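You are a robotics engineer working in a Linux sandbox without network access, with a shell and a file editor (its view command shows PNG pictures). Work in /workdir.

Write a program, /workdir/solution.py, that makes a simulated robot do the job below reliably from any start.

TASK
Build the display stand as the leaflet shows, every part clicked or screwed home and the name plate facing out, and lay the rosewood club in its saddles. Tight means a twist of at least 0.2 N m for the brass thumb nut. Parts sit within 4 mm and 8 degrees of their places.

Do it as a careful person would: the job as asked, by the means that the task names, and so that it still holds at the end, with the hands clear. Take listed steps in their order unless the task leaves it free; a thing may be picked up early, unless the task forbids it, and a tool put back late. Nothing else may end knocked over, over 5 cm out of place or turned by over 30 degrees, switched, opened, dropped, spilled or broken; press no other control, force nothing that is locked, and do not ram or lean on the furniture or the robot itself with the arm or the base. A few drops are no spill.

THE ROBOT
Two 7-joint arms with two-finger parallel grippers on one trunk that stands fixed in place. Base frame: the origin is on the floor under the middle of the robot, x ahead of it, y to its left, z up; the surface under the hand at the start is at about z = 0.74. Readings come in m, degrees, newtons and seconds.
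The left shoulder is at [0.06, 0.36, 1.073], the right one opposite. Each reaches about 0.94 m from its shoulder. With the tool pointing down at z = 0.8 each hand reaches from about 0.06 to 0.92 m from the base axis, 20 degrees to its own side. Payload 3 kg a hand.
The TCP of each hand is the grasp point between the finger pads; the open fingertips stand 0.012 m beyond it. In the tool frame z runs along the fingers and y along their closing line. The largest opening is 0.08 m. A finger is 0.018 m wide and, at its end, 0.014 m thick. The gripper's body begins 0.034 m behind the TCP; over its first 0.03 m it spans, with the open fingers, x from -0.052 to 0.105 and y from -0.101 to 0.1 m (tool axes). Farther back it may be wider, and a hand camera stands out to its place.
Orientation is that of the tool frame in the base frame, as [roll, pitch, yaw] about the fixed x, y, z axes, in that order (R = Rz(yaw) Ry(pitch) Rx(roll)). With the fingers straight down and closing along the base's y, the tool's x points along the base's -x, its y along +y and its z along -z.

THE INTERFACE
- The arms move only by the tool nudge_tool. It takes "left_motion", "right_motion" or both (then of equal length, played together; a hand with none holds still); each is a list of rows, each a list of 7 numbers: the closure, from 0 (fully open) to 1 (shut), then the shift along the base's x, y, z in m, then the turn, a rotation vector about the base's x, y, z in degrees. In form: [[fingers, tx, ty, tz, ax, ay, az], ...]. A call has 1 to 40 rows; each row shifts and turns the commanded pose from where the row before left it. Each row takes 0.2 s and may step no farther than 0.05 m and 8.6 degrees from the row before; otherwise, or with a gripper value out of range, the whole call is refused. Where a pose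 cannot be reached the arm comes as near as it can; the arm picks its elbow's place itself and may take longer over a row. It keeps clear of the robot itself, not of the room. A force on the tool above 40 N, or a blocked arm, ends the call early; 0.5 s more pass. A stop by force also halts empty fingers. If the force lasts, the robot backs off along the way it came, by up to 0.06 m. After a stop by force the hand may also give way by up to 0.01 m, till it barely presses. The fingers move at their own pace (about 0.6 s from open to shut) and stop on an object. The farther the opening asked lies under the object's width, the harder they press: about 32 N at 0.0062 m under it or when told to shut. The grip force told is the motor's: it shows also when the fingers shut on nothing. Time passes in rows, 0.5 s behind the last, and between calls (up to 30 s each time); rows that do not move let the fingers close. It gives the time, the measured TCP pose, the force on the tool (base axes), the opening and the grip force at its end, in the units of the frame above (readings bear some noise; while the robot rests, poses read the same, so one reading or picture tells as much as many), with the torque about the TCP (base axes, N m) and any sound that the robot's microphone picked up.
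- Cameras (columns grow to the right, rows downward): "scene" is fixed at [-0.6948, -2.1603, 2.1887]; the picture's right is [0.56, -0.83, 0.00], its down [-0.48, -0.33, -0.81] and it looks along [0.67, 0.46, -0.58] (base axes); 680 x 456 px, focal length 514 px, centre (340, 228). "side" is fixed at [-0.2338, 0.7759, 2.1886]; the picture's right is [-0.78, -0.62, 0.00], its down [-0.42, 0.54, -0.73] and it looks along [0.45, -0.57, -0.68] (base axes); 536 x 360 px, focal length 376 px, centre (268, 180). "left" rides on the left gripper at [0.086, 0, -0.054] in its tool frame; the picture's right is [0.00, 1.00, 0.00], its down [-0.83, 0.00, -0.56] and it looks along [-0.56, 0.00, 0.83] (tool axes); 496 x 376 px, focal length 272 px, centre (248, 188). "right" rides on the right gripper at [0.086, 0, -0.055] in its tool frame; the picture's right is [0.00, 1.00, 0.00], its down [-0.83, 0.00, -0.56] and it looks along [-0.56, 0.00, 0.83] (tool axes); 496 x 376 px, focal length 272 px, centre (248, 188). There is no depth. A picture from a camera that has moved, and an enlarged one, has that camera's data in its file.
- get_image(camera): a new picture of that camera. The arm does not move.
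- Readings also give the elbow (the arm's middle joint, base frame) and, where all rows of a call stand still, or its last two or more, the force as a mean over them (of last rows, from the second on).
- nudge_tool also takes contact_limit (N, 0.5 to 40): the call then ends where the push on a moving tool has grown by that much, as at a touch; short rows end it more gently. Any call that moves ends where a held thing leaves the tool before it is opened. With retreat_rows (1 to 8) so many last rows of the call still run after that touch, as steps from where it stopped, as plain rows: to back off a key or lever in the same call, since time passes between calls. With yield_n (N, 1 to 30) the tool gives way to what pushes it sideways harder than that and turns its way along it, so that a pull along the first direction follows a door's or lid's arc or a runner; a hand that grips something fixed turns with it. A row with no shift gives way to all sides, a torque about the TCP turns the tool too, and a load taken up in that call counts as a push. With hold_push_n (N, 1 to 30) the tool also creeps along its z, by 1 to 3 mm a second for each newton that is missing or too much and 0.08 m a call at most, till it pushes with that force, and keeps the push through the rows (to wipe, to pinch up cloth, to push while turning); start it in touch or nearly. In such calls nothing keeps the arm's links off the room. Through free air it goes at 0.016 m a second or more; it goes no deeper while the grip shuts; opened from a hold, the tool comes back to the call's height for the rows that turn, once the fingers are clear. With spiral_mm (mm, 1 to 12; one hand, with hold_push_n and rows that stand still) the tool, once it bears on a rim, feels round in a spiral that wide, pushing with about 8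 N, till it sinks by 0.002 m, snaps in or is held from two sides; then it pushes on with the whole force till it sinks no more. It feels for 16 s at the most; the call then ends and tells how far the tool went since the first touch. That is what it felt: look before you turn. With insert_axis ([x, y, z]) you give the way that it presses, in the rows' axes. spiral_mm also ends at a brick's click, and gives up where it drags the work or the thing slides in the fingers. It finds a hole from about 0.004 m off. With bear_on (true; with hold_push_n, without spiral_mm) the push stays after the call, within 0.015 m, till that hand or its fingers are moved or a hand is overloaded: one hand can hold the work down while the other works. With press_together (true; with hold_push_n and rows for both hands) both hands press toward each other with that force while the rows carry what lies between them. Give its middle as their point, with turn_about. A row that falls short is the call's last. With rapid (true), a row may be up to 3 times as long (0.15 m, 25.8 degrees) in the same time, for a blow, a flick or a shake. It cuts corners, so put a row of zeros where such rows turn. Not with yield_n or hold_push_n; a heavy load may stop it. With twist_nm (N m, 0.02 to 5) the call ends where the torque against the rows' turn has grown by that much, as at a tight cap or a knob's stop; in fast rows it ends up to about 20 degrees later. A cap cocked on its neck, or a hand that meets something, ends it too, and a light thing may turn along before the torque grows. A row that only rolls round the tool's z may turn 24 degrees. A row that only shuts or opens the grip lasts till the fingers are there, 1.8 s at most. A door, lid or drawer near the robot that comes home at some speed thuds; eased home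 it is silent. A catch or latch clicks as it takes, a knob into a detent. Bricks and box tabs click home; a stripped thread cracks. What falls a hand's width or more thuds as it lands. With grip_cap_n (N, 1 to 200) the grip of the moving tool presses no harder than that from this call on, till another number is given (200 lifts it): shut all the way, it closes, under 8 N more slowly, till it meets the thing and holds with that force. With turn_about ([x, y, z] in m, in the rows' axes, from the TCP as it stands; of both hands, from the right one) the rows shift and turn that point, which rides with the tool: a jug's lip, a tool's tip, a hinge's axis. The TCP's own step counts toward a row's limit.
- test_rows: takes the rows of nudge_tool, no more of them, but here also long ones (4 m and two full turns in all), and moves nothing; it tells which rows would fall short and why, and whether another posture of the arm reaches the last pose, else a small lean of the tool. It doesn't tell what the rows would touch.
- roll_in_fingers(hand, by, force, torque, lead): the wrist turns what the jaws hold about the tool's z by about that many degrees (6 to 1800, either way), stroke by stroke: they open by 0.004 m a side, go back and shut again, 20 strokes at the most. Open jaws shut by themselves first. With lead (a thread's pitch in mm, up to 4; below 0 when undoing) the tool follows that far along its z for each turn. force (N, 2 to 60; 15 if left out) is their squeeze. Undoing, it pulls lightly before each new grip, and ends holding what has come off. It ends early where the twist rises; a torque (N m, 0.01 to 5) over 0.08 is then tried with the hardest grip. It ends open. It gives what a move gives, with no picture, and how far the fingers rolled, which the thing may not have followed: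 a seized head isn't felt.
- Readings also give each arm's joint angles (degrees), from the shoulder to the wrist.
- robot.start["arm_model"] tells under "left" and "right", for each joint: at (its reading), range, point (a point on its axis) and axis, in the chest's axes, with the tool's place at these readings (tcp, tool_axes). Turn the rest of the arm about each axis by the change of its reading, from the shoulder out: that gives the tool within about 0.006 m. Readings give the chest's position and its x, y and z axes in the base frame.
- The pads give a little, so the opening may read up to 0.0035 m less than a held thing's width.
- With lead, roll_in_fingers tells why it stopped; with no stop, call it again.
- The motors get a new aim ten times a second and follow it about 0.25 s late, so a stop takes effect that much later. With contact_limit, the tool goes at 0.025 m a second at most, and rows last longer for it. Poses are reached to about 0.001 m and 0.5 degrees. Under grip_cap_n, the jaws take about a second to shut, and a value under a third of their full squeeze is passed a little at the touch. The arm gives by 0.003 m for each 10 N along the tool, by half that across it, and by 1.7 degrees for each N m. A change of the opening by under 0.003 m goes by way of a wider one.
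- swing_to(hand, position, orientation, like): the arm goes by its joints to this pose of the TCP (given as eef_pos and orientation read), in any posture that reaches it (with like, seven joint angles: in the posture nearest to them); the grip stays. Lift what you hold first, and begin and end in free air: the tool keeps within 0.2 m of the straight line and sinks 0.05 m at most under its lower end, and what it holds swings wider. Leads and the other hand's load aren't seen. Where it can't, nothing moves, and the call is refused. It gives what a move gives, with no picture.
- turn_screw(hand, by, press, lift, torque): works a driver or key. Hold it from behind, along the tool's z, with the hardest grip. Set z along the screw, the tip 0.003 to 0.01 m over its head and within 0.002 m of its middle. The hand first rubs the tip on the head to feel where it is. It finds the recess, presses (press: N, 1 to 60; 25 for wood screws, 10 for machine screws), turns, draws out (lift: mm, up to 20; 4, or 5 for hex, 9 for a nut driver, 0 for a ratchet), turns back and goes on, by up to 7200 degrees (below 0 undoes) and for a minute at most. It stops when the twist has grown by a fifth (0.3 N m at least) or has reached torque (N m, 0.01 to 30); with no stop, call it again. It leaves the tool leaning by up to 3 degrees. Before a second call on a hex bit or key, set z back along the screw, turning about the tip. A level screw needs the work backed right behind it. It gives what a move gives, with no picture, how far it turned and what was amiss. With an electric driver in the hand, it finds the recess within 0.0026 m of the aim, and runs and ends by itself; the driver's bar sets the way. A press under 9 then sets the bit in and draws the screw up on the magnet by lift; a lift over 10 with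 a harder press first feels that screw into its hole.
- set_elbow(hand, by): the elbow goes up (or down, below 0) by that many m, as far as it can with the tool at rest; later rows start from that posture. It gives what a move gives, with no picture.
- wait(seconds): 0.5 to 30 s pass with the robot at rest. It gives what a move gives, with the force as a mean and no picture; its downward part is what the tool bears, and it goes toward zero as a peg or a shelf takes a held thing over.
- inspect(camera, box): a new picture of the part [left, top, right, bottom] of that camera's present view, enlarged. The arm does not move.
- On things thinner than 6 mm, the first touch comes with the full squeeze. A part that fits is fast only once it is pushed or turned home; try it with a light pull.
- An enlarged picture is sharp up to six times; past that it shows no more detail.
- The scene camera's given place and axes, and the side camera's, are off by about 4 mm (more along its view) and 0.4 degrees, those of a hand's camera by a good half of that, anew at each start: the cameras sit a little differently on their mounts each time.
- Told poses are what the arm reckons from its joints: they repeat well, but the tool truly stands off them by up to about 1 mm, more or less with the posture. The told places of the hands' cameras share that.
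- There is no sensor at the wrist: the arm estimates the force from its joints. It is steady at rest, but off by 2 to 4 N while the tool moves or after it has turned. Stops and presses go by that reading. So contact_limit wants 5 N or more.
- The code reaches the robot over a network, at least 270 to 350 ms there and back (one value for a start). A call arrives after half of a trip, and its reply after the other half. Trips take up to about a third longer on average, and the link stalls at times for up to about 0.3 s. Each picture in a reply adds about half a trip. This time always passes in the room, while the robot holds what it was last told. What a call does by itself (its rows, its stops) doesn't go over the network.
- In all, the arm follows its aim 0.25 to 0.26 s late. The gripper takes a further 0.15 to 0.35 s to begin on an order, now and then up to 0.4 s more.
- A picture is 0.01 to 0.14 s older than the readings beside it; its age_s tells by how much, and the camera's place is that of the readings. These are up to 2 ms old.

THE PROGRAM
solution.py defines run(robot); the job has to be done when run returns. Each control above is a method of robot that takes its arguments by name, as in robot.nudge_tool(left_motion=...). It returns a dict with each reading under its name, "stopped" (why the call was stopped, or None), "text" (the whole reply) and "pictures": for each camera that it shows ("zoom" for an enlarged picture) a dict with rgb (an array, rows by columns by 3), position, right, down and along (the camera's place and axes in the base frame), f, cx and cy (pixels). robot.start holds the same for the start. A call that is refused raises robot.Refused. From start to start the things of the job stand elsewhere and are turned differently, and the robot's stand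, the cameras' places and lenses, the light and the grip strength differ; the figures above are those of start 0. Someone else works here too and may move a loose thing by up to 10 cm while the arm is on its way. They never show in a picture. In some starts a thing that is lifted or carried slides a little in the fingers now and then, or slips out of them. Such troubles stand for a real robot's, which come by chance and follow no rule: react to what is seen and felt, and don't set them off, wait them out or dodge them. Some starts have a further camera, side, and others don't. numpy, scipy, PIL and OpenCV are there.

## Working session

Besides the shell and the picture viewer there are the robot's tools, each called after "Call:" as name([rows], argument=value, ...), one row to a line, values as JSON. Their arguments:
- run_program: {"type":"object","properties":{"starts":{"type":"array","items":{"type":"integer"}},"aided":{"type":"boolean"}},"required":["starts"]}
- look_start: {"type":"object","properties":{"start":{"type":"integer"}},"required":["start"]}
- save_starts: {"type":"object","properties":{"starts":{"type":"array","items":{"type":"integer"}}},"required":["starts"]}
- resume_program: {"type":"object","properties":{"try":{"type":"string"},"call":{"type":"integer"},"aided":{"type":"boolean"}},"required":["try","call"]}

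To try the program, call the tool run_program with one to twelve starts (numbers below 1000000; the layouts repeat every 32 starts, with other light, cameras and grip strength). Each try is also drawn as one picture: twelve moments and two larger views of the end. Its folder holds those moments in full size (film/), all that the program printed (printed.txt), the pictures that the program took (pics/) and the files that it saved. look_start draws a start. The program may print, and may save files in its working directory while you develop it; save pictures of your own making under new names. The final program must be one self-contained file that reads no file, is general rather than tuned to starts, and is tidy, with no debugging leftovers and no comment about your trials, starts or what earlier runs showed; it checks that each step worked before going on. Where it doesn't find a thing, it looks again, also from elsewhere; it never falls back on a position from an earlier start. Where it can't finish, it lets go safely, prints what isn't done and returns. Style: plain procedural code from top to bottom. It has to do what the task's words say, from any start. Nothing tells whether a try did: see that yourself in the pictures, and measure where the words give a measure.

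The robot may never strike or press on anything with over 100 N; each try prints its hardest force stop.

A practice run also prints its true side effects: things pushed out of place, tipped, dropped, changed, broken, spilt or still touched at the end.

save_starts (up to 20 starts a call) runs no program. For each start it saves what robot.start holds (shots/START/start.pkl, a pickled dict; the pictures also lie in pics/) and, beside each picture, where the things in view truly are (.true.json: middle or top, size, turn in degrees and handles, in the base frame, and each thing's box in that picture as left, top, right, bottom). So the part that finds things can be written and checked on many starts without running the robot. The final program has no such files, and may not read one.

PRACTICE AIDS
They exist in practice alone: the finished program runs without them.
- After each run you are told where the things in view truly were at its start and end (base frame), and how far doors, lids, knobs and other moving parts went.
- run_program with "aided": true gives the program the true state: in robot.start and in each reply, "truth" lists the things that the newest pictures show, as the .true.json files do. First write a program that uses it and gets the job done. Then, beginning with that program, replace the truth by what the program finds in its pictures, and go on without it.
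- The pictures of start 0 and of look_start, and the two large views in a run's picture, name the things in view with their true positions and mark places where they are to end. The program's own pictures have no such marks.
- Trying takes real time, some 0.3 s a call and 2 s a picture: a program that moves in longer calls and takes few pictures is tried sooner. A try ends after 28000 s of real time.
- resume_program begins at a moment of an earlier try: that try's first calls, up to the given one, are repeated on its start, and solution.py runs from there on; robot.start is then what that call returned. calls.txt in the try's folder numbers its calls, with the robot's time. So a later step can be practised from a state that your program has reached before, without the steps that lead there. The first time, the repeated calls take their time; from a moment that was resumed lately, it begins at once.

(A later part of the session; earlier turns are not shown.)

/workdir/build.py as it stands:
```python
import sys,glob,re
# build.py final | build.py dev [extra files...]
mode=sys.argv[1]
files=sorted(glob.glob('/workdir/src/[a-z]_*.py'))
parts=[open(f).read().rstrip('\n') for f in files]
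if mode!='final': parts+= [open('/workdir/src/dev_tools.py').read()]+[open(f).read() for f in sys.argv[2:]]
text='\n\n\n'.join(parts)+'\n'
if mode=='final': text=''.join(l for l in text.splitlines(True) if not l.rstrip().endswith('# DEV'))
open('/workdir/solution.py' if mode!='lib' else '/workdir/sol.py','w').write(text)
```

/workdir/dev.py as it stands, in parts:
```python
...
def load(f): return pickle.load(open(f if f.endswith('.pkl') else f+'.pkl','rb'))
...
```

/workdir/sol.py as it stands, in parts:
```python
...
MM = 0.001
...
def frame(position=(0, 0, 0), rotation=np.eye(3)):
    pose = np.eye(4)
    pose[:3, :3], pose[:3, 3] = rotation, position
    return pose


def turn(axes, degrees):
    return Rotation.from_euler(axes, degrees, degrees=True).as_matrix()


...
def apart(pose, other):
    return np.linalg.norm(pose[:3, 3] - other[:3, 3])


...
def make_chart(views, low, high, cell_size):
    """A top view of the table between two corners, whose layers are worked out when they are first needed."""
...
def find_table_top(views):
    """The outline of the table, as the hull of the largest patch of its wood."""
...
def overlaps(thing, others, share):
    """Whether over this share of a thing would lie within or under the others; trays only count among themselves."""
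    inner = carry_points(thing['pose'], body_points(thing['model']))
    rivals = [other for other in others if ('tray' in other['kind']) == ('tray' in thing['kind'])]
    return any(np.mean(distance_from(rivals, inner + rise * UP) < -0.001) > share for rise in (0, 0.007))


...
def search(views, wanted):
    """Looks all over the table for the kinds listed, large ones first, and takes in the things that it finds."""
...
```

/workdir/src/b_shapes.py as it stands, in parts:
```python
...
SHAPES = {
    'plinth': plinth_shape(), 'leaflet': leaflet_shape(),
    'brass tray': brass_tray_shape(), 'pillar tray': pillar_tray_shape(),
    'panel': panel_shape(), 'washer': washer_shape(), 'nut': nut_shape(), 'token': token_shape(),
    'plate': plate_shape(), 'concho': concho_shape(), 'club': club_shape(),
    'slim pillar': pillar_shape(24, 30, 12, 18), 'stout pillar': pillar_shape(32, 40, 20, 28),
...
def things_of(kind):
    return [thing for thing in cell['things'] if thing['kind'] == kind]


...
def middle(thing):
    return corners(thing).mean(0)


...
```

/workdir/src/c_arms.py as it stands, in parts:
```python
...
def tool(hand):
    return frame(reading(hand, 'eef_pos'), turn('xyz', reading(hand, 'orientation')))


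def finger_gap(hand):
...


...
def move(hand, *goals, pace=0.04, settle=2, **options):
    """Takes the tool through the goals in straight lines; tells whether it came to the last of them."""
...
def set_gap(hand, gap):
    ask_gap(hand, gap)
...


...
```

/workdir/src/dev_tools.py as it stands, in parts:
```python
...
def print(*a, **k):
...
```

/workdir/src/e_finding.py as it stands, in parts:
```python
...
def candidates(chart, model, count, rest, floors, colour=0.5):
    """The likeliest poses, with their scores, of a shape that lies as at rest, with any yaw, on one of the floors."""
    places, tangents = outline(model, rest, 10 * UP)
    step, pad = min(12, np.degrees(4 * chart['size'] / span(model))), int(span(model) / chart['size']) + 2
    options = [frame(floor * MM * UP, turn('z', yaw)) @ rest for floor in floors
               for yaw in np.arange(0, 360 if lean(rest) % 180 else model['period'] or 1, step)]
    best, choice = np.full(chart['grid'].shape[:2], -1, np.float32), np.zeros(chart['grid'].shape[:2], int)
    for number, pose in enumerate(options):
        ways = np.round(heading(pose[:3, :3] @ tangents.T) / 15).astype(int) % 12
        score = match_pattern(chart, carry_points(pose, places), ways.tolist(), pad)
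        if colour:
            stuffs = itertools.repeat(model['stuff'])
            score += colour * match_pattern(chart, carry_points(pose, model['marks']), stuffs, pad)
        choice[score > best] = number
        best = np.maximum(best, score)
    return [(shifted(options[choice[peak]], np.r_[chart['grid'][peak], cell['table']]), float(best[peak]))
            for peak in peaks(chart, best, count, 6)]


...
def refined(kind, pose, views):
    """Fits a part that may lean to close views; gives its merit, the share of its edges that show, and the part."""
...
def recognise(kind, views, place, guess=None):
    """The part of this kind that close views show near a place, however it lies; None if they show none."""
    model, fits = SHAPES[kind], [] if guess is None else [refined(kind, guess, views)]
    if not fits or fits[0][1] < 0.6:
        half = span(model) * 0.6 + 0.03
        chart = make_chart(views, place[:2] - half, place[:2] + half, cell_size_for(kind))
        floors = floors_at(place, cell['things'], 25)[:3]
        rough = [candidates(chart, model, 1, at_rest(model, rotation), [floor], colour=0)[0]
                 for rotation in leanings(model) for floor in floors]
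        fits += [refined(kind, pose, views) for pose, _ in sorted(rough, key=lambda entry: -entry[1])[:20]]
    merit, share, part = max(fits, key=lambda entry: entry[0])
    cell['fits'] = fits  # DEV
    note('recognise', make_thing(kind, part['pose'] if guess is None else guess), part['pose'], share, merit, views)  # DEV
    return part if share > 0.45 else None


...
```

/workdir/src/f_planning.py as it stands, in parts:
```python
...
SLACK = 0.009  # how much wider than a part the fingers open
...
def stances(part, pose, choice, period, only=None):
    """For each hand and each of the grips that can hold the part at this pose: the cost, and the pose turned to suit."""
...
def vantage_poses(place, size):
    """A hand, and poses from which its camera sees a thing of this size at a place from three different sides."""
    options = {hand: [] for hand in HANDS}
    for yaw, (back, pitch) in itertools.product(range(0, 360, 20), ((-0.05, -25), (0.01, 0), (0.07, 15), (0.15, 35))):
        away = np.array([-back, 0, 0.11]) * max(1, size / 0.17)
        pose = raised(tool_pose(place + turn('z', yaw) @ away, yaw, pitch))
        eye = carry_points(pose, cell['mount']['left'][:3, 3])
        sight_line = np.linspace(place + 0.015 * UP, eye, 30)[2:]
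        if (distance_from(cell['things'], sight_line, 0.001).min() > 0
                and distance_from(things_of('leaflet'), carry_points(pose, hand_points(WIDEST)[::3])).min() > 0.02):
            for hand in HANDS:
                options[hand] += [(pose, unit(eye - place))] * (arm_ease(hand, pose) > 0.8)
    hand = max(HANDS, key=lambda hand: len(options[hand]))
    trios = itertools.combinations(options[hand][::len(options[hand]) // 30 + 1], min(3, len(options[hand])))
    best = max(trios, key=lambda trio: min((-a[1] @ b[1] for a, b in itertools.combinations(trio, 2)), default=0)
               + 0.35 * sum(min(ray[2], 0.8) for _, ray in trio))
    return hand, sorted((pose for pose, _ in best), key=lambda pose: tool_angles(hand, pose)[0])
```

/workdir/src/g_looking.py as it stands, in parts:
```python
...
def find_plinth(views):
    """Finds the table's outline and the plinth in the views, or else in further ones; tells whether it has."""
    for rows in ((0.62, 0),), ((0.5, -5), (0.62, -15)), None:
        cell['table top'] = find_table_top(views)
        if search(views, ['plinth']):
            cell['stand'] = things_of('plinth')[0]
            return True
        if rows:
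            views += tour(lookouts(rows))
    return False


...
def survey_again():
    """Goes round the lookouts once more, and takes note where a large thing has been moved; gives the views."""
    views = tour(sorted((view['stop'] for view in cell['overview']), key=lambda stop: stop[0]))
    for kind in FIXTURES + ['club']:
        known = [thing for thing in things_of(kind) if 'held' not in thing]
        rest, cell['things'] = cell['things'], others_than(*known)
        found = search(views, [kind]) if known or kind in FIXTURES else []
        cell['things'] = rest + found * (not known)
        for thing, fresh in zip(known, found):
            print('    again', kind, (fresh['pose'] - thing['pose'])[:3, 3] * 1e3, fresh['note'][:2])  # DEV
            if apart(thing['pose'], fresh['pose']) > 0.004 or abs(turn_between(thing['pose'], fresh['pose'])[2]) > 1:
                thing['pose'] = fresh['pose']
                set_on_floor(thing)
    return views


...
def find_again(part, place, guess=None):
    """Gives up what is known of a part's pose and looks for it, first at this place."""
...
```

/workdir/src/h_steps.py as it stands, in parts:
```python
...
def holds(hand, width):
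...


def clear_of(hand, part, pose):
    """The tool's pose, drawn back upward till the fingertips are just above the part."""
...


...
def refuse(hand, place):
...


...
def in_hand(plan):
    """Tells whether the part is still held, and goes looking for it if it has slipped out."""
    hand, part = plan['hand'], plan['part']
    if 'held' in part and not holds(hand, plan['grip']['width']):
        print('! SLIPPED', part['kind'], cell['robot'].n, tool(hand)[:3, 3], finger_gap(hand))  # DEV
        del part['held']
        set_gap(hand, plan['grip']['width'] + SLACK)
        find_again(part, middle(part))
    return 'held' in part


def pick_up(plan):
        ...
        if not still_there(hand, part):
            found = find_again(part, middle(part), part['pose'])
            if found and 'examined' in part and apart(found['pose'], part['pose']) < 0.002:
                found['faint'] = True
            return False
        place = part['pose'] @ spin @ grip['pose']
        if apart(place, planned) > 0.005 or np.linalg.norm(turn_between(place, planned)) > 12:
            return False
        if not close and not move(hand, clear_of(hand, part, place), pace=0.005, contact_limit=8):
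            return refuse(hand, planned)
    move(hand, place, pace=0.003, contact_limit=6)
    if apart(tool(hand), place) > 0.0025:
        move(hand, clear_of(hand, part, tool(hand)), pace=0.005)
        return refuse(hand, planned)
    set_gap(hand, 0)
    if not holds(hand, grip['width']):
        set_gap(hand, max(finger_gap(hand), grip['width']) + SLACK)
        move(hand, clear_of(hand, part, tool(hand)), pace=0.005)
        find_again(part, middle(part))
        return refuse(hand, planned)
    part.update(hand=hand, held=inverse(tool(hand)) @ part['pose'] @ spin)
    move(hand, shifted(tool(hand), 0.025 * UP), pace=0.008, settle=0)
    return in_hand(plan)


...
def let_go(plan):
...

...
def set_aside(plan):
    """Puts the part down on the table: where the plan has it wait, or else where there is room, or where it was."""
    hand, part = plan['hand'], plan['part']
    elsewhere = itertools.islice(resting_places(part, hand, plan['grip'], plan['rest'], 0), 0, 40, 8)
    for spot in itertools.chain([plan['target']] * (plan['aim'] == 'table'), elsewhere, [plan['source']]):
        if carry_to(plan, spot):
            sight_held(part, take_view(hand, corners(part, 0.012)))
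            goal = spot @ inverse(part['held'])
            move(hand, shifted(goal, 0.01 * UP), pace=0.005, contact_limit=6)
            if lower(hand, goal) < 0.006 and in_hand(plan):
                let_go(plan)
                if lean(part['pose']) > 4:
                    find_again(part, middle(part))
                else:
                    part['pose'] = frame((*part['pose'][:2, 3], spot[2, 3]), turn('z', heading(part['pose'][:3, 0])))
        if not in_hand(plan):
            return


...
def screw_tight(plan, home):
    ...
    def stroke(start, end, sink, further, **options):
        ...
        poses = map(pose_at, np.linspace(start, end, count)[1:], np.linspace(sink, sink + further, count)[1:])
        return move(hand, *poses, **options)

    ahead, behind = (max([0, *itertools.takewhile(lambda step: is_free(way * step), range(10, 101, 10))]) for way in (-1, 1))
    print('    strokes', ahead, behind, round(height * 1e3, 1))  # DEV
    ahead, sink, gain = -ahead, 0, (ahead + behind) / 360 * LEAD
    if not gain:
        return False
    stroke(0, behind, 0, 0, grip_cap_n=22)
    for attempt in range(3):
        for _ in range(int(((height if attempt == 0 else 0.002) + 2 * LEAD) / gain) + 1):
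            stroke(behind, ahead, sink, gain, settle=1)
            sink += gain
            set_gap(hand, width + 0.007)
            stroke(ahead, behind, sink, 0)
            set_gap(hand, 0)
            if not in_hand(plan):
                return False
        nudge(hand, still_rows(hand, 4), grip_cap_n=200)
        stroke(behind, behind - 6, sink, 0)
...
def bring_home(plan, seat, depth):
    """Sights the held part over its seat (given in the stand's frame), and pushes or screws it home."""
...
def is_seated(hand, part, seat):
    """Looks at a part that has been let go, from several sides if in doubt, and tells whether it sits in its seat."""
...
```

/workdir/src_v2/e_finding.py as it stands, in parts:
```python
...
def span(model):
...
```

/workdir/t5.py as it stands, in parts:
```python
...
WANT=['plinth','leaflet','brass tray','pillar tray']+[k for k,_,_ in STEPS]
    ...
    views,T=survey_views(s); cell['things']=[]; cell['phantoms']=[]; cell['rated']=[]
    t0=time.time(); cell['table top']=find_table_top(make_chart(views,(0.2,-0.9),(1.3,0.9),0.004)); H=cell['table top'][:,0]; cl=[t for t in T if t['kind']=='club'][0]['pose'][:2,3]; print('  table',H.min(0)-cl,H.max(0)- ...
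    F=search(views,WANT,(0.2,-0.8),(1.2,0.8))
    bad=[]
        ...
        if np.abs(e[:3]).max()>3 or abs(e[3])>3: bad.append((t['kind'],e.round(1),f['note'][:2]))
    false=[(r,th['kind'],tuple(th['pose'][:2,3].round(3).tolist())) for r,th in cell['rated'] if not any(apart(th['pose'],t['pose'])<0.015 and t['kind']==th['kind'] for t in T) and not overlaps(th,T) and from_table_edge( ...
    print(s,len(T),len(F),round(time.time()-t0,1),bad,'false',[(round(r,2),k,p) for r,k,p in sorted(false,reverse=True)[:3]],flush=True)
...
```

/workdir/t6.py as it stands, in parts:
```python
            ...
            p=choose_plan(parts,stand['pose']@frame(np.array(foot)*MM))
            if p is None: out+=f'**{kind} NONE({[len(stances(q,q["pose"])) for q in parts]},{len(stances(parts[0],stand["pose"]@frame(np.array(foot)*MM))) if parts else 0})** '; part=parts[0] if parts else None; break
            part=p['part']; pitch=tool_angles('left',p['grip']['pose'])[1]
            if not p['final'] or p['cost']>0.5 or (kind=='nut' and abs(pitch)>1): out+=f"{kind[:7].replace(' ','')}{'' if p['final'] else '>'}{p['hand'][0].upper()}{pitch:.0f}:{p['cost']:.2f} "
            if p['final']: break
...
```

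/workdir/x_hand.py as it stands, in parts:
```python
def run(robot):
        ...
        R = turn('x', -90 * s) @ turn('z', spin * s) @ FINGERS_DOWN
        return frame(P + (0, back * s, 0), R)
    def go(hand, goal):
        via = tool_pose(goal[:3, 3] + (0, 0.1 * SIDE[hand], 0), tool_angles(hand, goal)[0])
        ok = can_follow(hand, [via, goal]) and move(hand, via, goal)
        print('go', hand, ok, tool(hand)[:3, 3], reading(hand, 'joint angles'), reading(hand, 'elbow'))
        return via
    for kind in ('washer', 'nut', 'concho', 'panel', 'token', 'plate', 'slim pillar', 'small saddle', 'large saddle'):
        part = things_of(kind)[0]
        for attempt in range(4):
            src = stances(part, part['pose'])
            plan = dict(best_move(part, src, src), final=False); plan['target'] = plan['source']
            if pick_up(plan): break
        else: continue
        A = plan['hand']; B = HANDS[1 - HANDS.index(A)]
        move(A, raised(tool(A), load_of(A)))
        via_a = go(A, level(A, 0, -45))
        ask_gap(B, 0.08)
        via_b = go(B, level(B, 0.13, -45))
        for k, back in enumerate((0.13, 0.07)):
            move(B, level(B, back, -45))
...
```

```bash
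        if tool(hand)[2, 3] - goal[2, 3] < 0.005 and holds(hand, plan['grip']['width']):
            move(hand, shifted(tool(hand), -0.01 * UP), pace=0.002, settle=0, contact_limit=force)
        print('    pressed', ((tool(hand) - goal)[:3, 3] * 1e3).round(1))  # DEV
        if cell['clicks'] > since if model['clicks'] else tool(hand)[2, 3] - goal[2, 3] < 0.0025:
            return True
    return tool(hand)[2, 3] - goal[2, 3] < 0.0015


def bring_home(plan, seat, depth):
    """Sights the held part over its seat (given in the stand's frame), and pushes or screws it home."""
    hand, part, stand = plan['hand'], plan['part'], cell['stand']
    if not carry_to(plan, stand['pose'] @ seat):
        return False
    view = take_view(hand)
    sight_held(part, view)
    if not sight_stand([view]):
        return False
    for _ in range(3):
        move(hand, shifted(stand['pose'] @ seat @ inverse(part['held']), (depth + 0.01) * UP), pace=0.008)
        if not in_hand(plan):
            return False
        around = np.vstack([corners(part, 0.008), corners(dict(part, pose=stand['pose'] @ seat), 0.006)])
        views = [take_view(hand), take_view(hand, around)]
        sight_held(part, views[1])
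        sight_stand(views)
        goal = stand['pose'] @ seat @ inverse(part['held'])
        move(hand, shifted(goal, (depth + 0.003) * UP), pace=0.003, contact_limit=8)
        if part['kind'] != 'nut':
            home = push_home(plan, goal)
            if not in_hand(plan) or home:
                return 'held' in part
        elif abs(lower(hand, shifted(goal, depth * UP))) < 0.0025:
            return in_hand(plan) and screw_tight(plan, stand['pose'] @ seat)
        move(hand, shifted(tool(hand), 0.008 * UP), pace=0.004)
    return False


def is_seated(hand, part, seat):
    """Looks at a part that has been let go, from several sides if in doubt, and tells whether it sits in its seat."""
    sight_stand([take_view(hand)])
    part['pose'] = home = cell['stand']['pose'] @ seat
    views, spin = [take_view(hand, corners(part, 0.012))], min(3, spin_doubt(part['model']))
    pose, share = fit(part, views, others_than(part), (3, 3, 2, 2, 2, spin), (5, 3, 1.5, 1))
    note('seated', part, pose, share, share, views)  # DEV
    if share < 0.4 or apart(pose, home) > 0.0025 or lean(pose) > 4 or part['kind'] == 'club':
        found = find_again(part, middle(part), home)
        if not found:
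            return False
        error = inverse(home) @ found['pose']
        spun = abs(wrap(heading(error[:3, 0]), part['model']['period'])) if part['model']['period'] else 0
        if np.linalg.norm(middle(found) - middle(part)) > 0.0035 or max(lean(error), spun) > 7:
            return False
        part = found
    cell['things'] = others_than(part)
    return True


def join_stand(kind, foot):
    """From now on a part of this kind counts as a piece of the stand."""
    stand, pieces = cell['stand']['model'], SHAPES[kind]
    edges, solids = (np.c_[rows[:, :3] + foot, rows[:, 3:]] for rows in (pieces['edges'], pieces['solids']))
    cell['stand']['model'] = shape([stand['edges'], edges], np.vstack([stand['solids'], solids]),
                                   stand['stuff'], stand['marks'], 360, floors=stand['floors'])


def mount(kind, foot, depth):
    """Carries out one step of the leaflet; tells whether the part is in its place."""
    cell['refused'] = []
    for _ in range(16):
        snapshot()  # DEV
        if not things_of(kind) and not look_for(kind):
            return False
        if kind == 'club' and 'examined' not in things_of(kind)[0]:
            club = things_of(kind)[0]
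            find_again(club, middle(club), club['pose'])
            continue
        plan = workable_plan(kind, cell['stand']['pose'] @ frame(foot))
        if plan is None:
            return False
        hand, part, seat = plan['hand'], plan['part'], inverse(cell['stand']['pose']) @ plan['target']
        print('  plan', hand, plan['aim'], round(plan['cost'], 2), plan['source'][:3, 3], tool_angles(hand, plan['source'] @ plan['grip']['pose']).round(), plan['target'][:3, 3], tool_angles(hand, plan['target'] @ plan['grip']['pose']).round(), round(lean(plan['target'])))  # DEV
        if not pick_up(plan):
            continue
        if plan['aim'] == 'other hand':
            hand_over(plan)
        elif plan['aim'] == 'seat':
            if bring_home(plan, seat, depth):
                let_go(plan)
                if is_seated(hand, part, seat):
                    return True
            elif 'held' in part:
                survey_again()
        if in_hand(plan):
            set_aside(plan)
        if 'held' in part:
            return False
    return False


def run(robot):
    chest = np.array(robot.start['chest position'])
    cell.update(robot=robot, reading=robot.start, things=[], done=[], refused=[], clicks=0, table=0.74, mount={}, lens={},
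                opening=dict.fromkeys(HANDS, WIDEST), shoulder={hand: chest + (0.06, 0.36 * SIDE[hand], 0) for hand in HANDS})
    if survey():
        build()
    finish()


def build():
    for kind, foot, depth in STEPS[len(cell['done']):]:
        print('STEP', kind, foot, cell['reading']['time_s'])  # DEV
        if not mount(kind, np.array(foot) * MM, depth * MM):
            break
        join_stand(kind, np.array(foot) * MM)
        cell['done'].append((kind, foot, depth))


def finish():
    for hand in HANDS:
        park(hand)
    left = [kind for kind, _, _ in STEPS[len(cell['done']):]]
    print('Not done: ' + ', '.join(left) if left else 'The stand is built and the club is on it.')
E
python - <<'E'
p='/workdir/src/c_arms.py'; s=open(p).read()
s=s.replace("rows.append([cell['closure'][hand], *","rows.append([closure(hand), *")
s=s.replace("return [[cell['closure'][hand], 0, 0, 0, 0, 0, 0]] * count","return [[closure(hand), 0, 0, 0, 0, 0, 0]] * count")
s=s.replace('''    cell['closure'][hand] = float(np.clip(1 - gap / WIDEST, 0, 1))
''','''    cell['opening'][hand] = min(gap, WIDEST)
''')
s=s.replace('''def command(name''','''def closure(hand):
    return float(1 - cell['opening'][hand] / WIDEST)


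def command(name''')
s=s.replace('''    trace(name, arguments, reply)  # DEV
''','''    trace(name, arguments, reply)  # DEV
    cell['clicks'] += any(line.startswith('heard') and 'snap' in line for line in reply['text'].splitlines())
''')
open(p,'w').write(s)
p='/workdir/src/g_looking.py'; s=open(p).read()
s=s.replace('''        cell['things'].append(part)
    return part''','''        part['examined'] = True
        cell['things'].append(part)
    return part''')
open(p,'w').write(s)
p='/workdir/src/dev_tools.py'; s=open(p).read()
a=s.index("def snapshot")
s=s[:a]+'''def snapshot(tag=''):
    n = cell['robot'].n
    state = {k: v for k, v in cell.items() if k not in ('robot', 'rated', 'overview', 'fits', 'fresh')}
    state['overview'] = [(v['n'], v['stop']) for v in cell['overview']]; state['home'] = cell.get('home', os.getcwd())
    state['overview'] = [(v.get('file', os.path.abspath(f"v{v['n']:03d}.pkl")), v['stop']) for v in cell['overview']]
    pickle.dump(state, open(f's{n:03d}.pkl', 'wb'))
    print('   snapshot', n, tag)
def restore(robot, folder, n):
    cell.update(pickle.load(open(f'/workdir/runs/{folder}/s{n:03d}.pkl', 'rb')))
    cell.update(robot=Spy(robot), reading=robot.start); cell['robot'].n = n
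    mounts = dict(cell['mount']); views = []
    for f, stop in cell['overview']:
        if not f.startswith('/workdir'): f = f'/workdir/runs/{folder}/' + os.path.basename(f)
        views.append(dict(load_view(f), stop=stop, file=f, n=0))
    cell['overview'] = views; cell['mount'] = mounts
    for t in cell['things']: t['model'] = SHAPES[t['kind']]
    for kind, foot, _ in cell['done']: join_stand(kind, np.array(foot) * MM)
'''
s=s.replace("TOUCH').replace(","TOUCH').replace(")
s=s.replace("others=[o for o in cell['things'] if o['kind'] != thing['kind'] or apart(o['pose'], thing['pose']) > 0.02], table=cell['table'])","others=[o for o in cell['things'] if o['kind'] != thing['kind'] or apart(o['pose'], thing['pose']) > 0.02], table=cell['table'])")
open(p,'w').write(s)
E
grep -h "heard" runs/013_start67/printed.txt | head -2; grep -o "heard: [a-z, ]*" -h runs/013_*/log.txt | sort | uniq -c; python build.py lib; python -m pyflakes sol.py 2>&1 | head
```

```text
     21 heard: snap stopped in row 
      1 heard: thud, thud stopped in row 
python3.13: No module named pyflakes
```

```bash
cd /workdir && python - <<'E'
p='src/h_steps.py'; s=open(p).read()
s=s.replace("""        set_gap(hand, plan['grip']['width'] + SLACK)
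        find_again(part, middle(part))
    return 'held' in part""","""        find_again(part, middle(part))
    return 'held' in part""")
s=s.replace("plan['grip'], plan['rest'], 0), 0, 40, 8)","plan['grip'], plan['rest'], 0.3), 0, 24, 6)")
s=s.replace("""        elif plan['aim'] == 'seat':
            if bring_home(plan, seat, depth):
                let_go(plan)
                if is_seated(hand, part, seat):
                    return True
            elif 'held' in part:
                survey_again()
        if in_hand(plan):
            set_aside(plan)
        if 'held' in part:
            return False
""","""        elif plan['aim'] == 'seat' and bring_home(plan, seat, depth):
            let_go(plan)
            if is_seated(hand, part, seat):
                return True
        if in_hand(plan):
            set_aside(plan)
            if 'held' in part:
                return False
            if plan['aim'] == 'seat':
                survey_again()
""")
s=s.replace("""    stroke(0, behind, 0, 0, grip_cap_n=22)
    for attempt in range(3):
""","""    for attempt in range(3):
        stroke(behind - 6 if attempt else 0, behind, sink, 0, grip_cap_n=22)
""")
open(p,'w').write(s)
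p='src/g_looking.py'; s=open(p).read()
s=s.replace("""            if apart(thing['pose'], fresh['pose']) > 0.004""","""            if kind == 'plinth' and thing['pose'][:3, 0] @ fresh['pose'][:3, 0] < 0:
                fresh['pose'] = fresh['pose'] @ frame(rotation=turn('z', 180))
            if apart(thing['pose'], fresh['pose']) > 0.004""")
open(p,'w').write(s)
p='src/f_planning.py'; s=open(p).read()
s=s.replace("((-0.05, -25), (0.01, 0), (0.07, 15), (0.15, 35))","((-0.04, -20), (0.03, 5), (0.08, 15), (0.14, 30))")
s=s.replace("+ 0.35 * sum(min(ray[2], 0.8) for _, ray in trio))","- 1.5 * sum(abs(ray[2] - 0.8) for _, ray in trio))")
open(p,'w').write(s)
s=open('t5.py').read()
s=s.replace("find_table_top(make_chart(views,(0.2,-0.9),(1.3,0.9),0.004))","find_table_top(views)").replace("search(views,WANT,(0.2,-0.8),(1.2,0.8))","search(views,WANT)").replace("not overlaps(th,T)","not overlaps(th,T,0.12)")
open('t5.py','w').write(s)
s=open('t6.py').read()
s=s.replace("p['final']","(p['aim']=='seat')").replace("""{'' if (p['aim']=='seat') else '>'}""","""{'' if p['aim']=='seat' else '>'}""").replace("""f'**{kind} NONE({[len(stances(q,q["pose"])) for q in parts]},{len(stances(parts[0],stand["pose"]@frame(np.array(foot)*MM))) if parts else 0})** '""","f'**{kind} NONE** '")
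open('t6.py','w').write(s)
E
python build.py lib; (python t5.py 32 33 34 35 36 37 > o1.txt 2>&1 &) ; python t5.py 38 39 40 41 42 43 2>&1 | grep -v table | cut -c1-330; sleep 5; grep -v table o1.txt | cut -c1-330
```

```text
38 18 18 30.5 [] false [(0.59, 'plate', (0.65, -0.114)), (0.58, 'plate', (0.651, -0.136)), (0.57, 'plate', (0.651, -0.132))]
39 18 18 30.2 [] false [(0.82, 'leaflet', (0.753, -0.362)), (0.79, 'leaflet', (0.707, -0.362)), (0.72, 'leaflet', (0.707, -0.379))]
40 18 18 27.7 [('brass tray', array([-1. ,  3.4, -0.5,  1.6]), (0.55, 0.64)), ('pillar tray', array([ 1. ,  6.3, -3.7,  0.1]), (0.66, 0.59))] false [(0.9, 'washer', (0.673, 0.367)), (0.59, 'plate', (0.39, -0.349)), (0.55, 'token', (0.387, -0.452))]
41 18 18 25.8 [] false [(0.55, 'large saddle', (0.446, 0.588)), (0.52, 'token', (0.622, -0.507)), (0.47, 'large saddle', (0.45, 0.588))]
42 18 18 27.0 [] false [(0.63, 'washer', (0.773, 0.359)), (0.6, 'washer', (0.77, 0.436)), (0.57, 'plate', (0.535, 0.158))]
43 18 18 29.6 [('club', array([  1.7, -26.9,   0.9,   0.3]), (0.65, 0.74))] false [(0.81, 'leaflet', (1.082, -0.28)), (0.55, 'leaflet', (0.741, -0.399)), (0.52, 'leaflet', (0.738, -0.394))]
32 18 18 27.8 [] false [(0.65, 'leaflet', (1.102, 0.409)), (0.55, 'large saddle', (0.445, 0.588)), (0.53, 'plate', (0.396, 0.276))]
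33 18 18 29.3 [('brass tray', array([-0.4,  4.4, -0.1,  1.5]), (0.58, 0.69)), ('leaflet', array([ 2.1, -7.5, -0.3,  0.3]), (0.73, 0.84))] false [(0.67, 'leaflet', (0.658, -0.591)), (0.64, 'leaflet', (0.703, -0.591)), (0.63, 'plate', (0.643, -0.143))]
34 18 18 24.0 [('brass tray', array([-0.7,  3.1, -0.7,  1.3]), (0.54, 0.67))] false [(0.83, 'plate', (0.381, 0.492)), (0.82, 'plate', (0.381, 0.513)), (0.77, 'plate', (0.381, 0.482))]
35 18 18 28.2 [('brass tray', array([-0.2,  3.2, -0.2,  1.7]), (0.55, 0.63)), ('leaflet', array([ 9.1, -1.3,  0.6, -0.1]), (0.81, 0.99))] false [(0.69, 'leaflet', (1.13, 0.031)), (0.6, 'plate', (0.547, 0.158)), (0.59, 'plate', (0.547, 0.212))]
36 18 18 27.3 [] false [(0.57, 'washer', (0.732, 0.444)), (0.44, 'large saddle', (0.446, 0.633)), (0.42, 'club', (0.489, 0.067))]
37 18 18 31.2 [] false [(0.72, 'leaflet', (0.699, -0.313)), (0.6, 'plate', (0.546, 0.22)), (0.53, 'plate', (0.65, 0.042))]
```

```bash
cd /workdir && python - <<'E'
p='src/e_finding.py'; s=open(p).read()
s=s.replace("np.degrees(4 * chart['size'] / span(model))","np.degrees((3 if colour else 4.5) * chart['size'] / span(model))")
s=s.replace("""    model, fits = SHAPES[kind], [] if guess is None else [refined(kind, guess, views)]
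    if not fits or fits[0][1] < 0.6:
""","""    model, flips = SHAPES[kind], () if guess is None else (0, 180) if kind == 'plate' else (0,)
    fits = [refined(kind, guess @ frame(rotation=turn('z', flip)), views) for flip in flips]
    if all(share < 0.6 for _, share, _ in fits):
""")
open(p,'w').write(s)
p='src/h_steps.py'; s=open(p).read()
s=s.replace("""        if kind == 'club' and 'examined' not in things_of(kind)[0]:
            club = things_of(kind)[0]
            find_again(club, middle(club), club['pose'])
            continue
""","""        part = things_of(kind)[0]
        if kind in ('plate', 'club') and 'examined' not in part:
            find_again(part, middle(part), part['pose'])
            continue
""")
s=s.replace("""        if not close and not move(hand, clear_of(hand, part, place), pace=0.005, contact_limit=8):
            return refuse(hand, planned)
    move(hand, place, pace=0.003, contact_limit=6)
    if apart(tool(hand), place) > 0.0025:
        move(hand, clear_of(hand, part, tool(hand)), pace=0.005)
        return refuse(hand, planned)
    set_gap(hand, 0)
    if not holds(hand, grip['width']):
        set_gap(hand, max(finger_gap(hand), grip['width']) + SLACK)
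        move(hand, clear_of(hand, part, tool(hand)), pace=0.005)
        find_again(part, middle(part))
        return refuse(hand, planned)
""","""        move(hand, place if close else clear_of(hand, part, place), pace=0.003 if close else 0.005, contact_limit=7)
    if apart(tool(hand), place) < 0.0025:
        set_gap(hand, 0)
    if not holds(hand, grip['width']):
        set_gap(hand, grip['width'] + SLACK)
        move(hand, clear_of(hand, part, tool(hand)), pace=0.005)
        find_again(part, middle(part), part['pose'])
        return refuse(hand, planned)
""")
open(p,'w').write(s)
E
python build.py lib; (python t5.py 33 34 40 > o1.txt 2>&1 &) ; python t5.py 43 35 39 2>&1 | grep -v table | cut -c1-330; sleep 5; grep -v table o1.txt | cut -c1-330; python - <<'E'
import pickle
for f in ('rows33.pkl','rows43.pkl'):
    for r in pickle.load(open('/workdir/'+f,'rb')):
        if r[1] in('plate','token','concho','washer'): print(r[0],r[1],r[2].round(1),r[3][:2],end=' | ')
E
```

```text
43 18 18 28.7 [] false [(0.85, 'leaflet', (1.082, -0.281)), (0.54, 'leaflet', (0.741, -0.399)), (0.51, 'leaflet', (0.738, -0.394))]
35 18 18 33.4 [('leaflet', array([ 9.1, -1.3,  0.6, -0.1]), (0.81, 0.99))] false [(0.69, 'leaflet', (1.13, 0.031)), (0.61, 'plate', (0.636, -0.106)), (0.58, 'plate', (0.548, 0.16))]
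39 18 18 32.4 [] false [(0.82, 'leaflet', (0.753, -0.362)), (0.79, 'leaflet', (0.707, -0.362)), (0.72, 'leaflet', (0.707, -0.379))]
33 18 18 28.2 [('leaflet', array([ 2.1, -7.5, -0.3,  0.3]), (0.73, 0.84))] false [(0.67, 'leaflet', (0.658, -0.591)), (0.64, 'leaflet', (0.703, -0.591)), (0.63, 'plate', (0.643, -0.128))]
34 18 18 34.1 [] false [(0.82, 'plate', (0.381, 0.492)), (0.72, 'plate', (0.352, 0.12)), (0.72, 'plate', (0.352, 0.168))]
40 18 18 30.2 [] false [(0.67, 'plate', (0.352, 0.063)), (0.67, 'plate', (0.352, 0.026)), (0.63, 'plate', (0.353, 0.039))]
33 token [ 0.8  0.8 -0.4  1.7] (0.81, 0.99) | 33 washer [ 0.1  1.3  0.6 -0. ] (0.83, 1.03) | 33 plate [1.3 1.  0.6 0.2] (0.88, 1.0) | 33 washer [0.9 1.  0.3 0. ] (0.83, 1.02) | 33 concho [0.7 0.5 0.2 0. ] (0.72, 1.01) | 33 concho [-0.1  1.   0.7 -0. ] (0.69, 0.94) | 34 token [ 0.2  0.3 -1.1 -0.7] (0.66, 0.92) | 34 washer [-0.5  0.5  0.4 -0. ] (0.85, 1.0) | 34 plate [ 0.4 -0.  -0.7 -0.1] (0.92, 0.99) | 34 washer [-0.3  0.2  0.4  0. ] (0.84, 0.96) | 34 concho [-0.2  0.2 -0.3  0. ] (0.74, 0.94) | 34 concho [ 0.5  0.3 -0.2 -0. ] (0.66, 0.94) | 40 token [-0.   0.2 -0.   0.8] (0.8, 0.97) | 40 washer [ 0.1 -0.6 -0.1  0. ] (0.87, 0.98) | 40 plate [ 0.3 -0.1  0.7 -0.1] (0.93, 0.82) | 40 washer [ 0.2 -0.7  0.1 -0. ] (0.82, 1.01) | 40 concho [-0.4  0.   0.1  0. ] (0.67, 0.92) | 40 concho [-0.2  0.1  0.  -0. ] (0.64, 0.93) | 43 token [ 0.6 -0.2  0.3  1.2] (0.83, 0.92) | 43 washer [-1.  -1.  -0.8 -0. ] (0.8, 1.01) | 43 plate [ 0.3 -0.1  1.6 -0.2] (0.9, 0.86) | 43 washer [-1.3 -0.5 -0.4  0. ] (0.82, 0.93) | 43 concho [-1.6 -0.2  0.4 -0. ] (0.69, 0.96) | 43 concho [-0.9 -0.3 -0.4 -0. ] (0.58, 0.95) | 35 token [-0.5 -0.7 -0.2  2.5] (0.63, 0.86) | 35 washer [ 1.1 -0.4  0.3  0. ] (0.86, 1.05) | 35 plate [-0.1 -0.5  0.1 -0.1] (0.85, 0.95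) | 35 washer [ 0.6  0.4  0.6 -0. ] (0.84, 1.02) | 35 concho [ 0.3 -0.7  0.1 -0. ] (0.69, 0.95) | 35 concho [ 0.5 -0.6  0.4  0. ] (0.7, 0.96) | 39 token [-0.6  0.2  0.1 -0.6] (0.64, 0.87) | 39 washer [-0.8  1.2 -0.4 -0. ] (0.85, 1.09) | 39 plate [-0.3 -0.2  0.4  0. ] (0.79, 0.89) | 39 washer [-0.6  0.2 -0.6 -0. ] (0.84, 0.99) | 39 concho [-0.5  0.5 -0.1 -0. ] (0.6, 0.93) | 39 concho [-0.2  0.2 -0.2  0. ] (0.73, 1.01) | 
```

```bash
cd /workdir && (python t6.py 0 16 > o1.txt 2>&1 &) ; timeout 560 python t6.py 16 32 2>&1 | cut -c1-250; sleep 3; cut -c1-250 o1.txt
```

```text
16 n17 x0.66 washer>R20:0.63 stoutp>L-40:1.55  20
17 n17 x0.67 stoutp>L-30:1.12 largesL-10:0.51  11
18 n17 x0.62  5
19 n17 x0.65 washerR20:1.24 largesL-10:0.55  5
20 n15 x0.59 washerR-20:1.17  11
21 n17 x0.76 panel>R-0:0.40 washer>R-0:0.40 nutL-0:0.97 nut>R-40:1.32 concho>R-30:0.97 slimpi>L-50:3.09  27
22 n17 x0.70 washer>R-0:0.40 nut>R-10:0.46 nut>L20:0.64 smalls>L-40:2.91  35
23 n17 x0.67 nut>R20:1.48 stoutp>L-0:0.40 larges>L-0:0.40  17
24 n17 x0.73 nut>R10:0.46 stoutp>L-0:0.40 larges>L-0:0.40  7
25 n17 x0.72 nut>R-0:0.40 stoutp>L-0:0.40 larges>L-0:0.54  6
26 n17 x0.66 nut>R-0:0.47  7
27 n17 x0.67 washer>R-0:0.44 stoutp>L30:1.24  12
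28 n17 x0.75 washer>R-30:1.45 washer>R-30:2.06 nut>R10:0.46 stoutp>L-0:0.40 larges>L-0:0.40  18
29 n17 x0.72 washer>R-0:0.40 nut>R-0:0.40  7
30 n17 x0.60  6
31 n17 x0.52  6
0 n17 x0.69 washerR20:1.52 nut>L10:0.46 nut>R-40:2.00 stoutp>L-0:0.40 larges>L-0:0.40  34
1 n17 x0.72 stoutp>L10:0.46 larges>L-0:0.63  6
2 n17 x0.59 washer>R-40:1.42  18
3 n17 x0.70 nut>L10:0.46 stoutp>L-0:0.40 larges>L-0:0.63  7
4 n17 x0.66 smalls>L-30:1.02  15
5 n17 x0.73 washer>R-0:0.40 nut>R-0:0.40 stoutp>L-0:0.40 larges>L-0:0.63  8
6 n17 x0.72 washer>R-40:1.82 nut>R10:0.53 token>L-40:1.54 stoutp>L-0:0.40 larges>L-0:0.40  51
7 n17 x0.78 panel>R-0:1.40 panelL20:1.00 washerR-30:1.40 nutR-0:0.86 nut>R-0:0.94 nutL-0:0.54 stoutp>L-0:0.40 larges>L-0:0.40  15
8 n17 x0.61  5
9 n17 x0.66  5
10 n17 x0.72 washer>R10:0.46 nut>R10:0.51 smallsL-20:1.12  7
11 n17 x0.68 washer>R10:0.46 nut>L-20:0.67 concho>R-0:0.40  16
12 n17 x0.71 nut>R10:0.47 stoutp>L-0:0.40 larges>L-0:0.40  6
```

```bash
cd /workdir && cat o1.txt | tail -3; python build.py dev
```

```text
10 n17 x0.72 washer>R10:0.46 nut>R10:0.51 smallsL-20:1.12  7
11 n17 x0.68 washer>R10:0.46 nut>L-20:0.67 concho>R-0:0.40  16
12 n17 x0.71 nut>R10:0.47 stoutp>L-0:0.40 larges>L-0:0.40  6
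```

Call:
run_program(starts=[75,77,72,64], aided=true)

```text
start 75: the program crashed; ended at 95 s after 53 calls; force stops 0; side effects: none; picture: runs/021_start75/film.png
truly, at the start (base frame, m): walnut plinth middle [0.683, 0.131, 0.764], turned -95.0 degrees; red leather panel middle [0.636, -0.175, 0.755], turned -1.0 degrees; wooden token middle [0.422, 0.525, 0.751], turned -162.0 degrees; silver washer middle [0.839, -0.195, 0.744], turned -29.0 degrees; name plate middle [0.493, 0.502, 0.764], turned -90.0 degrees; silver washer middle [0.655, -0.282, 0.748], turned -157.0 degrees; rosewood club middle [0.482, 0.151, 0.774], turned -89.0 degrees; slim pillar middle [0.532, 0.518, 0.781], turned -5.0 degrees; brass thumb nut middle [0.716, -0.379, 0.748], turned 142.0 degrees; brass thumb nut middle [0.484, -0.157, 0.752], turned 137.0 degrees; stout pillar middle [0.723, 0.467, 0.782], turned -90.0 degrees; small saddle middle [0.643, 0.62, 0.752], turned -106.0 degrees; silver concho middle [0.584, -0.236, 0.757], turned -104.0 degrees; large saddle middle [0.623, 0.47, 0.756], turned -90.0 degrees; brass tray middle [0.61, -0.217, 0.747], turned -91.0 degrees; pillar tray middle [0.608, 0.502, 0.748], turned -90.0 degrees
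truly, at the end (base frame, m): walnut plinth middle [0.683, 0.131, 0.764], turned -95.0 degrees; red leather panel middle [0.636, -0.175, 0.755], turned -1.0 degrees; wooden token middle [0.422, 0.525, 0.751], turned -162.0 degrees; silver washer middle [0.839, -0.195, 0.744], turned -29.0 degrees; silver washer middle [0.655, -0.282, 0.748], turned -157.0 degrees; rosewood club middle [0.482, 0.151, 0.774], turned -89.0 degrees; slim pillar middle [0.532, 0.518, 0.781], turned -5.0 degrees; brass thumb nut middle [0.484, -0.157, 0.752], turned 137.0 degrees; silver concho middle [0.456, -0.382, 0.753], turned -115.0 degrees; stout pillar middle [0.723, 0.467, 0.782], turned -90.0 degrees; small saddle middle [0.643, 0.62, 0.752], turned -106.0 degrees; silver concho middle [0.584, -0.236, 0.757], turned -104.0 degrees; large saddle middle [0.623, 0.47, 0.756], turned -90.0 degrees; pillar tray middle [0.608, 0.502, 0.748], turned -90.0 degrees
Traceback (most recent call last):
  File "solution.py", line 1856, in run
    real_run(Spy(robot))
    ~~~~~~~~^^^^^^^^^^^^
  File "solution.py", line 1807, in run
    if survey():
       ~~~~~~^^
  File "solution.py", line 1375, in survey
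    report()  # DEV
    ~~~~~~^^
  File "solution.py", line 1906, in report
    print('table', cell['table'], 'top', table_corners())
                                         ^^^^^^^^^^^^^
NameError: name 'table_corners' is not defined

start 77: the program crashed; ended at 95 s after 53 calls; force stops 0; side effects: none; picture: runs/021_start77/film.png
truly, at the start (base frame, m): walnut plinth middle [0.813, 0.146, 0.764], turned -91.0 degrees; red leather panel middle [0.786, -0.178, 0.755], turned 0.0 degrees; wooden token middle [0.875, 0.637, 0.751], turned -156.0 degrees; silver washer middle [0.688, -0.384, 0.744], turned -53.0 degrees; name plate middle [0.643, 0.502, 0.764], turned -90.0 degrees; silver washer middle [0.763, -0.342, 0.744], turned 70.0 degrees; rosewood club middle [0.658, 0.14, 0.774], turned -90.0 degrees; slim pillar middle [0.694, 0.479, 0.781], turned 95.0 degrees; brass thumb nut middle [0.579, -0.127, 0.748], turned 69.0 degrees; brass thumb nut middle [0.618, -0.19, 0.752], turned -48.0 degrees; silver concho middle [0.571, 0.004, 0.753], turned 33.0 degrees; stout pillar middle [0.934, 0.218, 0.777], turned -16.0 degrees; small saddle middle [0.639, 0.629, 0.752], turned -87.0 degrees; silver concho middle [0.562, -0.241, 0.753], turned -176.0 degrees; large saddle middle [0.773, 0.47, 0.756], turned -90.0 degrees; brass tray middle [0.761, -0.22, 0.747], turned -90.0 degrees
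truly, at the end (base frame, m): walnut plinth middle [0.813, 0.146, 0.764], turned -91.0 degrees; red leather panel middle [0.786, -0.178, 0.755], turned 0.0 degrees; wooden token middle [0.875, 0.637, 0.751], turned -156.0 degrees; silver washer middle [0.688, -0.384, 0.744], turned -53.0 degrees; name plate middle [0.643, 0.502, 0.764], turned -90.0 degrees; silver washer middle [0.763, -0.342, 0.744], turned 70.0 degrees; rosewood club middle [0.658, 0.14, 0.774], turned -90.0 degrees; slim pillar middle [0.694, 0.479, 0.781], turned 95.0 degrees; brass thumb nut middle [0.618, -0.19, 0.752], turned -48.0 degrees; stout pillar middle [0.934, 0.218, 0.777], turned -16.0 degrees; small saddle middle [0.639, 0.629, 0.752], turned -87.0 degrees; silver concho middle [0.562, -0.241, 0.753], turned -176.0 degrees; large saddle middle [0.773, 0.47, 0.756], turned -90.0 degrees; pillar tray middle [0.758, 0.502, 0.748], turned -90.0 degrees
Traceback (most recent call last):
  File "solution.py", line 1856, in run
    real_run(Spy(robot))
    ~~~~~~~~^^^^^^^^^^^^
  File "solution.py", line 1807, in run
    if survey():
       ~~~~~~^^
  File "solution.py", line 1375, in survey
    report()  # DEV
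    ~~~~~~^^
  File "solution.py", line 1906, in report
    print('table', cell['table'], 'top', table_corners())
                                         ^^^^^^^^^^^^^
NameError: name 'table_corners' is not defined

start 72: the program crashed; ended at 89 s after 52 calls; force stops 0; side effects: none; picture: runs/021_start72/film.png
truly, at the start (base frame, m): walnut plinth middle [0.614, 0.049, 0.764], turned -92.0 degrees; red leather panel middle [0.583, -0.28, 0.755], turned 0.0 degrees; wooden token middle [0.474, 0.546, 0.751], turned 82.0 degrees; silver washer middle [0.74, -0.116, 0.744], turned -27.0 degrees; name plate middle [0.443, 0.402, 0.764], turned -90.0 degrees; silver washer middle [0.764, -0.403, 0.744], turned -31.0 degrees; rosewood club middle [0.452, 0.045, 0.774], turned -91.0 degrees; slim pillar middle [0.502, 0.465, 0.781], turned -173.0 degrees; brass thumb nut middle [0.636, -0.341, 0.752], turned -137.0 degrees; brass thumb nut middle [0.645, -0.477, 0.748], turned 179.0 degrees; silver concho middle [0.39, -0.448, 0.753], turned -50.0 degrees; stout pillar middle [0.375, 0.444, 0.778], turned -134.0 degrees; small saddle middle [0.768, 0.555, 0.752], turned -79.0 degrees; silver concho middle [0.562, -0.478, 0.753], turned 159.0 degrees; large saddle middle [0.573, 0.37, 0.756], turned -90.0 degrees; brass tray middle [0.558, -0.322, 0.747], turned -90.0 degrees
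truly, at the end (base frame, m): walnut plinth middle [0.614, 0.049, 0.764], turned -92.0 degrees; red leather panel middle [0.583, -0.28, 0.755], turned 0.0 degrees; wooden token middle [0.474, 0.546, 0.751], turned 82.0 degrees; silver washer middle [0.74, -0.116, 0.744], turned -27.0 degrees; name plate middle [0.443, 0.402, 0.764], turned -90.0 degrees; silver washer middle [0.764, -0.403, 0.744], turned -31.0 degrees; rosewood club middle [0.452, 0.045, 0.774], turned -91.0 degrees; slim pillar middle [0.502, 0.465, 0.781], turned -173.0 degrees; brass thumb nut middle [0.636, -0.341, 0.752], turned -137.0 degrees; brass thumb nut middle [0.645, -0.477, 0.748], turned 179.0 degrees; silver concho middle [0.39, -0.448, 0.753], turned -50.0 degrees; stout pillar middle [0.375, 0.444, 0.778], turned -134.0 degrees; small saddle middle [0.768, 0.555, 0.752], turned -79.0 degrees; silver concho middle [0.562, -0.478, 0.753], turned 159.0 degrees; large saddle middle [0.573, 0.37, 0.756], turned -90.0 degrees; pillar tray middle [0.558, 0.402, 0.748], turned -90.0 degrees
Traceback (most recent call last):
  File "solution.py", line 1856, in run
    real_run(Spy(robot))
    ~~~~~~~~^^^^^^^^^^^^
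  File "solution.py", line 1807, in run
    if survey():
       ~~~~~~^^
  File "solution.py", line 1375, in survey
    report()  # DEV
    ~~~~~~^^
  File "solution.py", line 1906, in report
    print('table', cell['table'], 'top', table_corners())
                                         ^^^^^^^^^^^^^
NameError: name 'table_corners' is not defined

start 64: the program crashed; ended at 93 s after 53 calls; force stops 0; side effects: none; picture: runs/021_start64/film.png
truly, at the start (base frame, m): walnut plinth middle [0.69, -0.009, 0.764], turned -94.0 degrees; red leather panel middle [0.633, -0.33, 0.755], turned 0.0 degrees; wooden token middle [0.659, 0.505, 0.751], turned 173.0 degrees; silver washer middle [0.474, -0.339, 0.748], turned -89.0 degrees; name plate middle [0.493, 0.352, 0.764], turned -90.0 degrees; silver washer middle [0.531, -0.512, 0.744], turned -38.0 degrees; rosewood club middle [0.508, -0.01, 0.774], turned -90.0 degrees; slim pillar middle [0.535, 0.373, 0.781], turned 56.0 degrees; brass thumb nut middle [0.463, -0.4, 0.752], turned -9.0 degrees; brass thumb nut middle [0.429, -0.192, 0.748], turned 115.0 degrees; silver concho middle [0.413, -0.395, 0.753], turned 25.0 degrees; stout pillar middle [0.539, 0.477, 0.777], turned -26.0 degrees; small saddle middle [0.633, 0.402, 0.756], turned -90.0 degrees; silver concho middle [0.42, -0.502, 0.753], turned 46.0 degrees; large saddle middle [0.623, 0.32, 0.756], turned -90.0 degrees; brass tray middle [0.608, -0.372, 0.747], turned -90.0 degrees
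truly, at the end (base frame, m): walnut plinth middle [0.69, -0.009, 0.764], turned -94.0 degrees; red leather panel middle [0.633, -0.33, 0.755], turned 0.0 degrees; wooden token middle [0.659, 0.505, 0.751], turned 173.0 degrees; silver washer middle [0.474, -0.339, 0.748], turned -89.0 degrees; name plate middle [0.493, 0.352, 0.764], turned -90.0 degrees; silver washer middle [0.531, -0.512, 0.744], turned -38.0 degrees; rosewood club middle [0.508, -0.01, 0.774], turned -90.0 degrees; slim pillar middle [0.535, 0.373, 0.781], turned 56.0 degrees; brass thumb nut middle [0.463, -0.4, 0.752], turned -9.0 degrees; brass thumb nut middle [0.429, -0.192, 0.748], turned 115.0 degrees; silver concho middle [0.413, -0.395, 0.753], turned 25.0 degrees; stout pillar middle [0.539, 0.477, 0.777], turned -26.0 degrees; small saddle middle [0.633, 0.402, 0.756], turned -90.0 degrees; silver concho middle [0.42, -0.502, 0.753], turned 46.0 degrees; large saddle middle [0.623, 0.32, 0.756], turned -90.0 degrees; pillar tray middle [0.608, 0.352, 0.748], turned -90.0 degrees
Traceback (most recent call last):
  File "solution.py", line 1856, in run
    real_run(Spy(robot))
    ~~~~~~~~^^^^^^^^^^^^
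  File "solution.py", line 1807, in run
    if survey():
       ~~~~~~^^
  File "solution.py", line 1375, in survey
    report()  # DEV
    ~~~~~~^^
  File "solution.py", line 1906, in report
    print('table', cell['table'], 'top', table_corners())
                                         ^^^^^^^^^^^^^
NameError: name 'table_corners' is not defined
```

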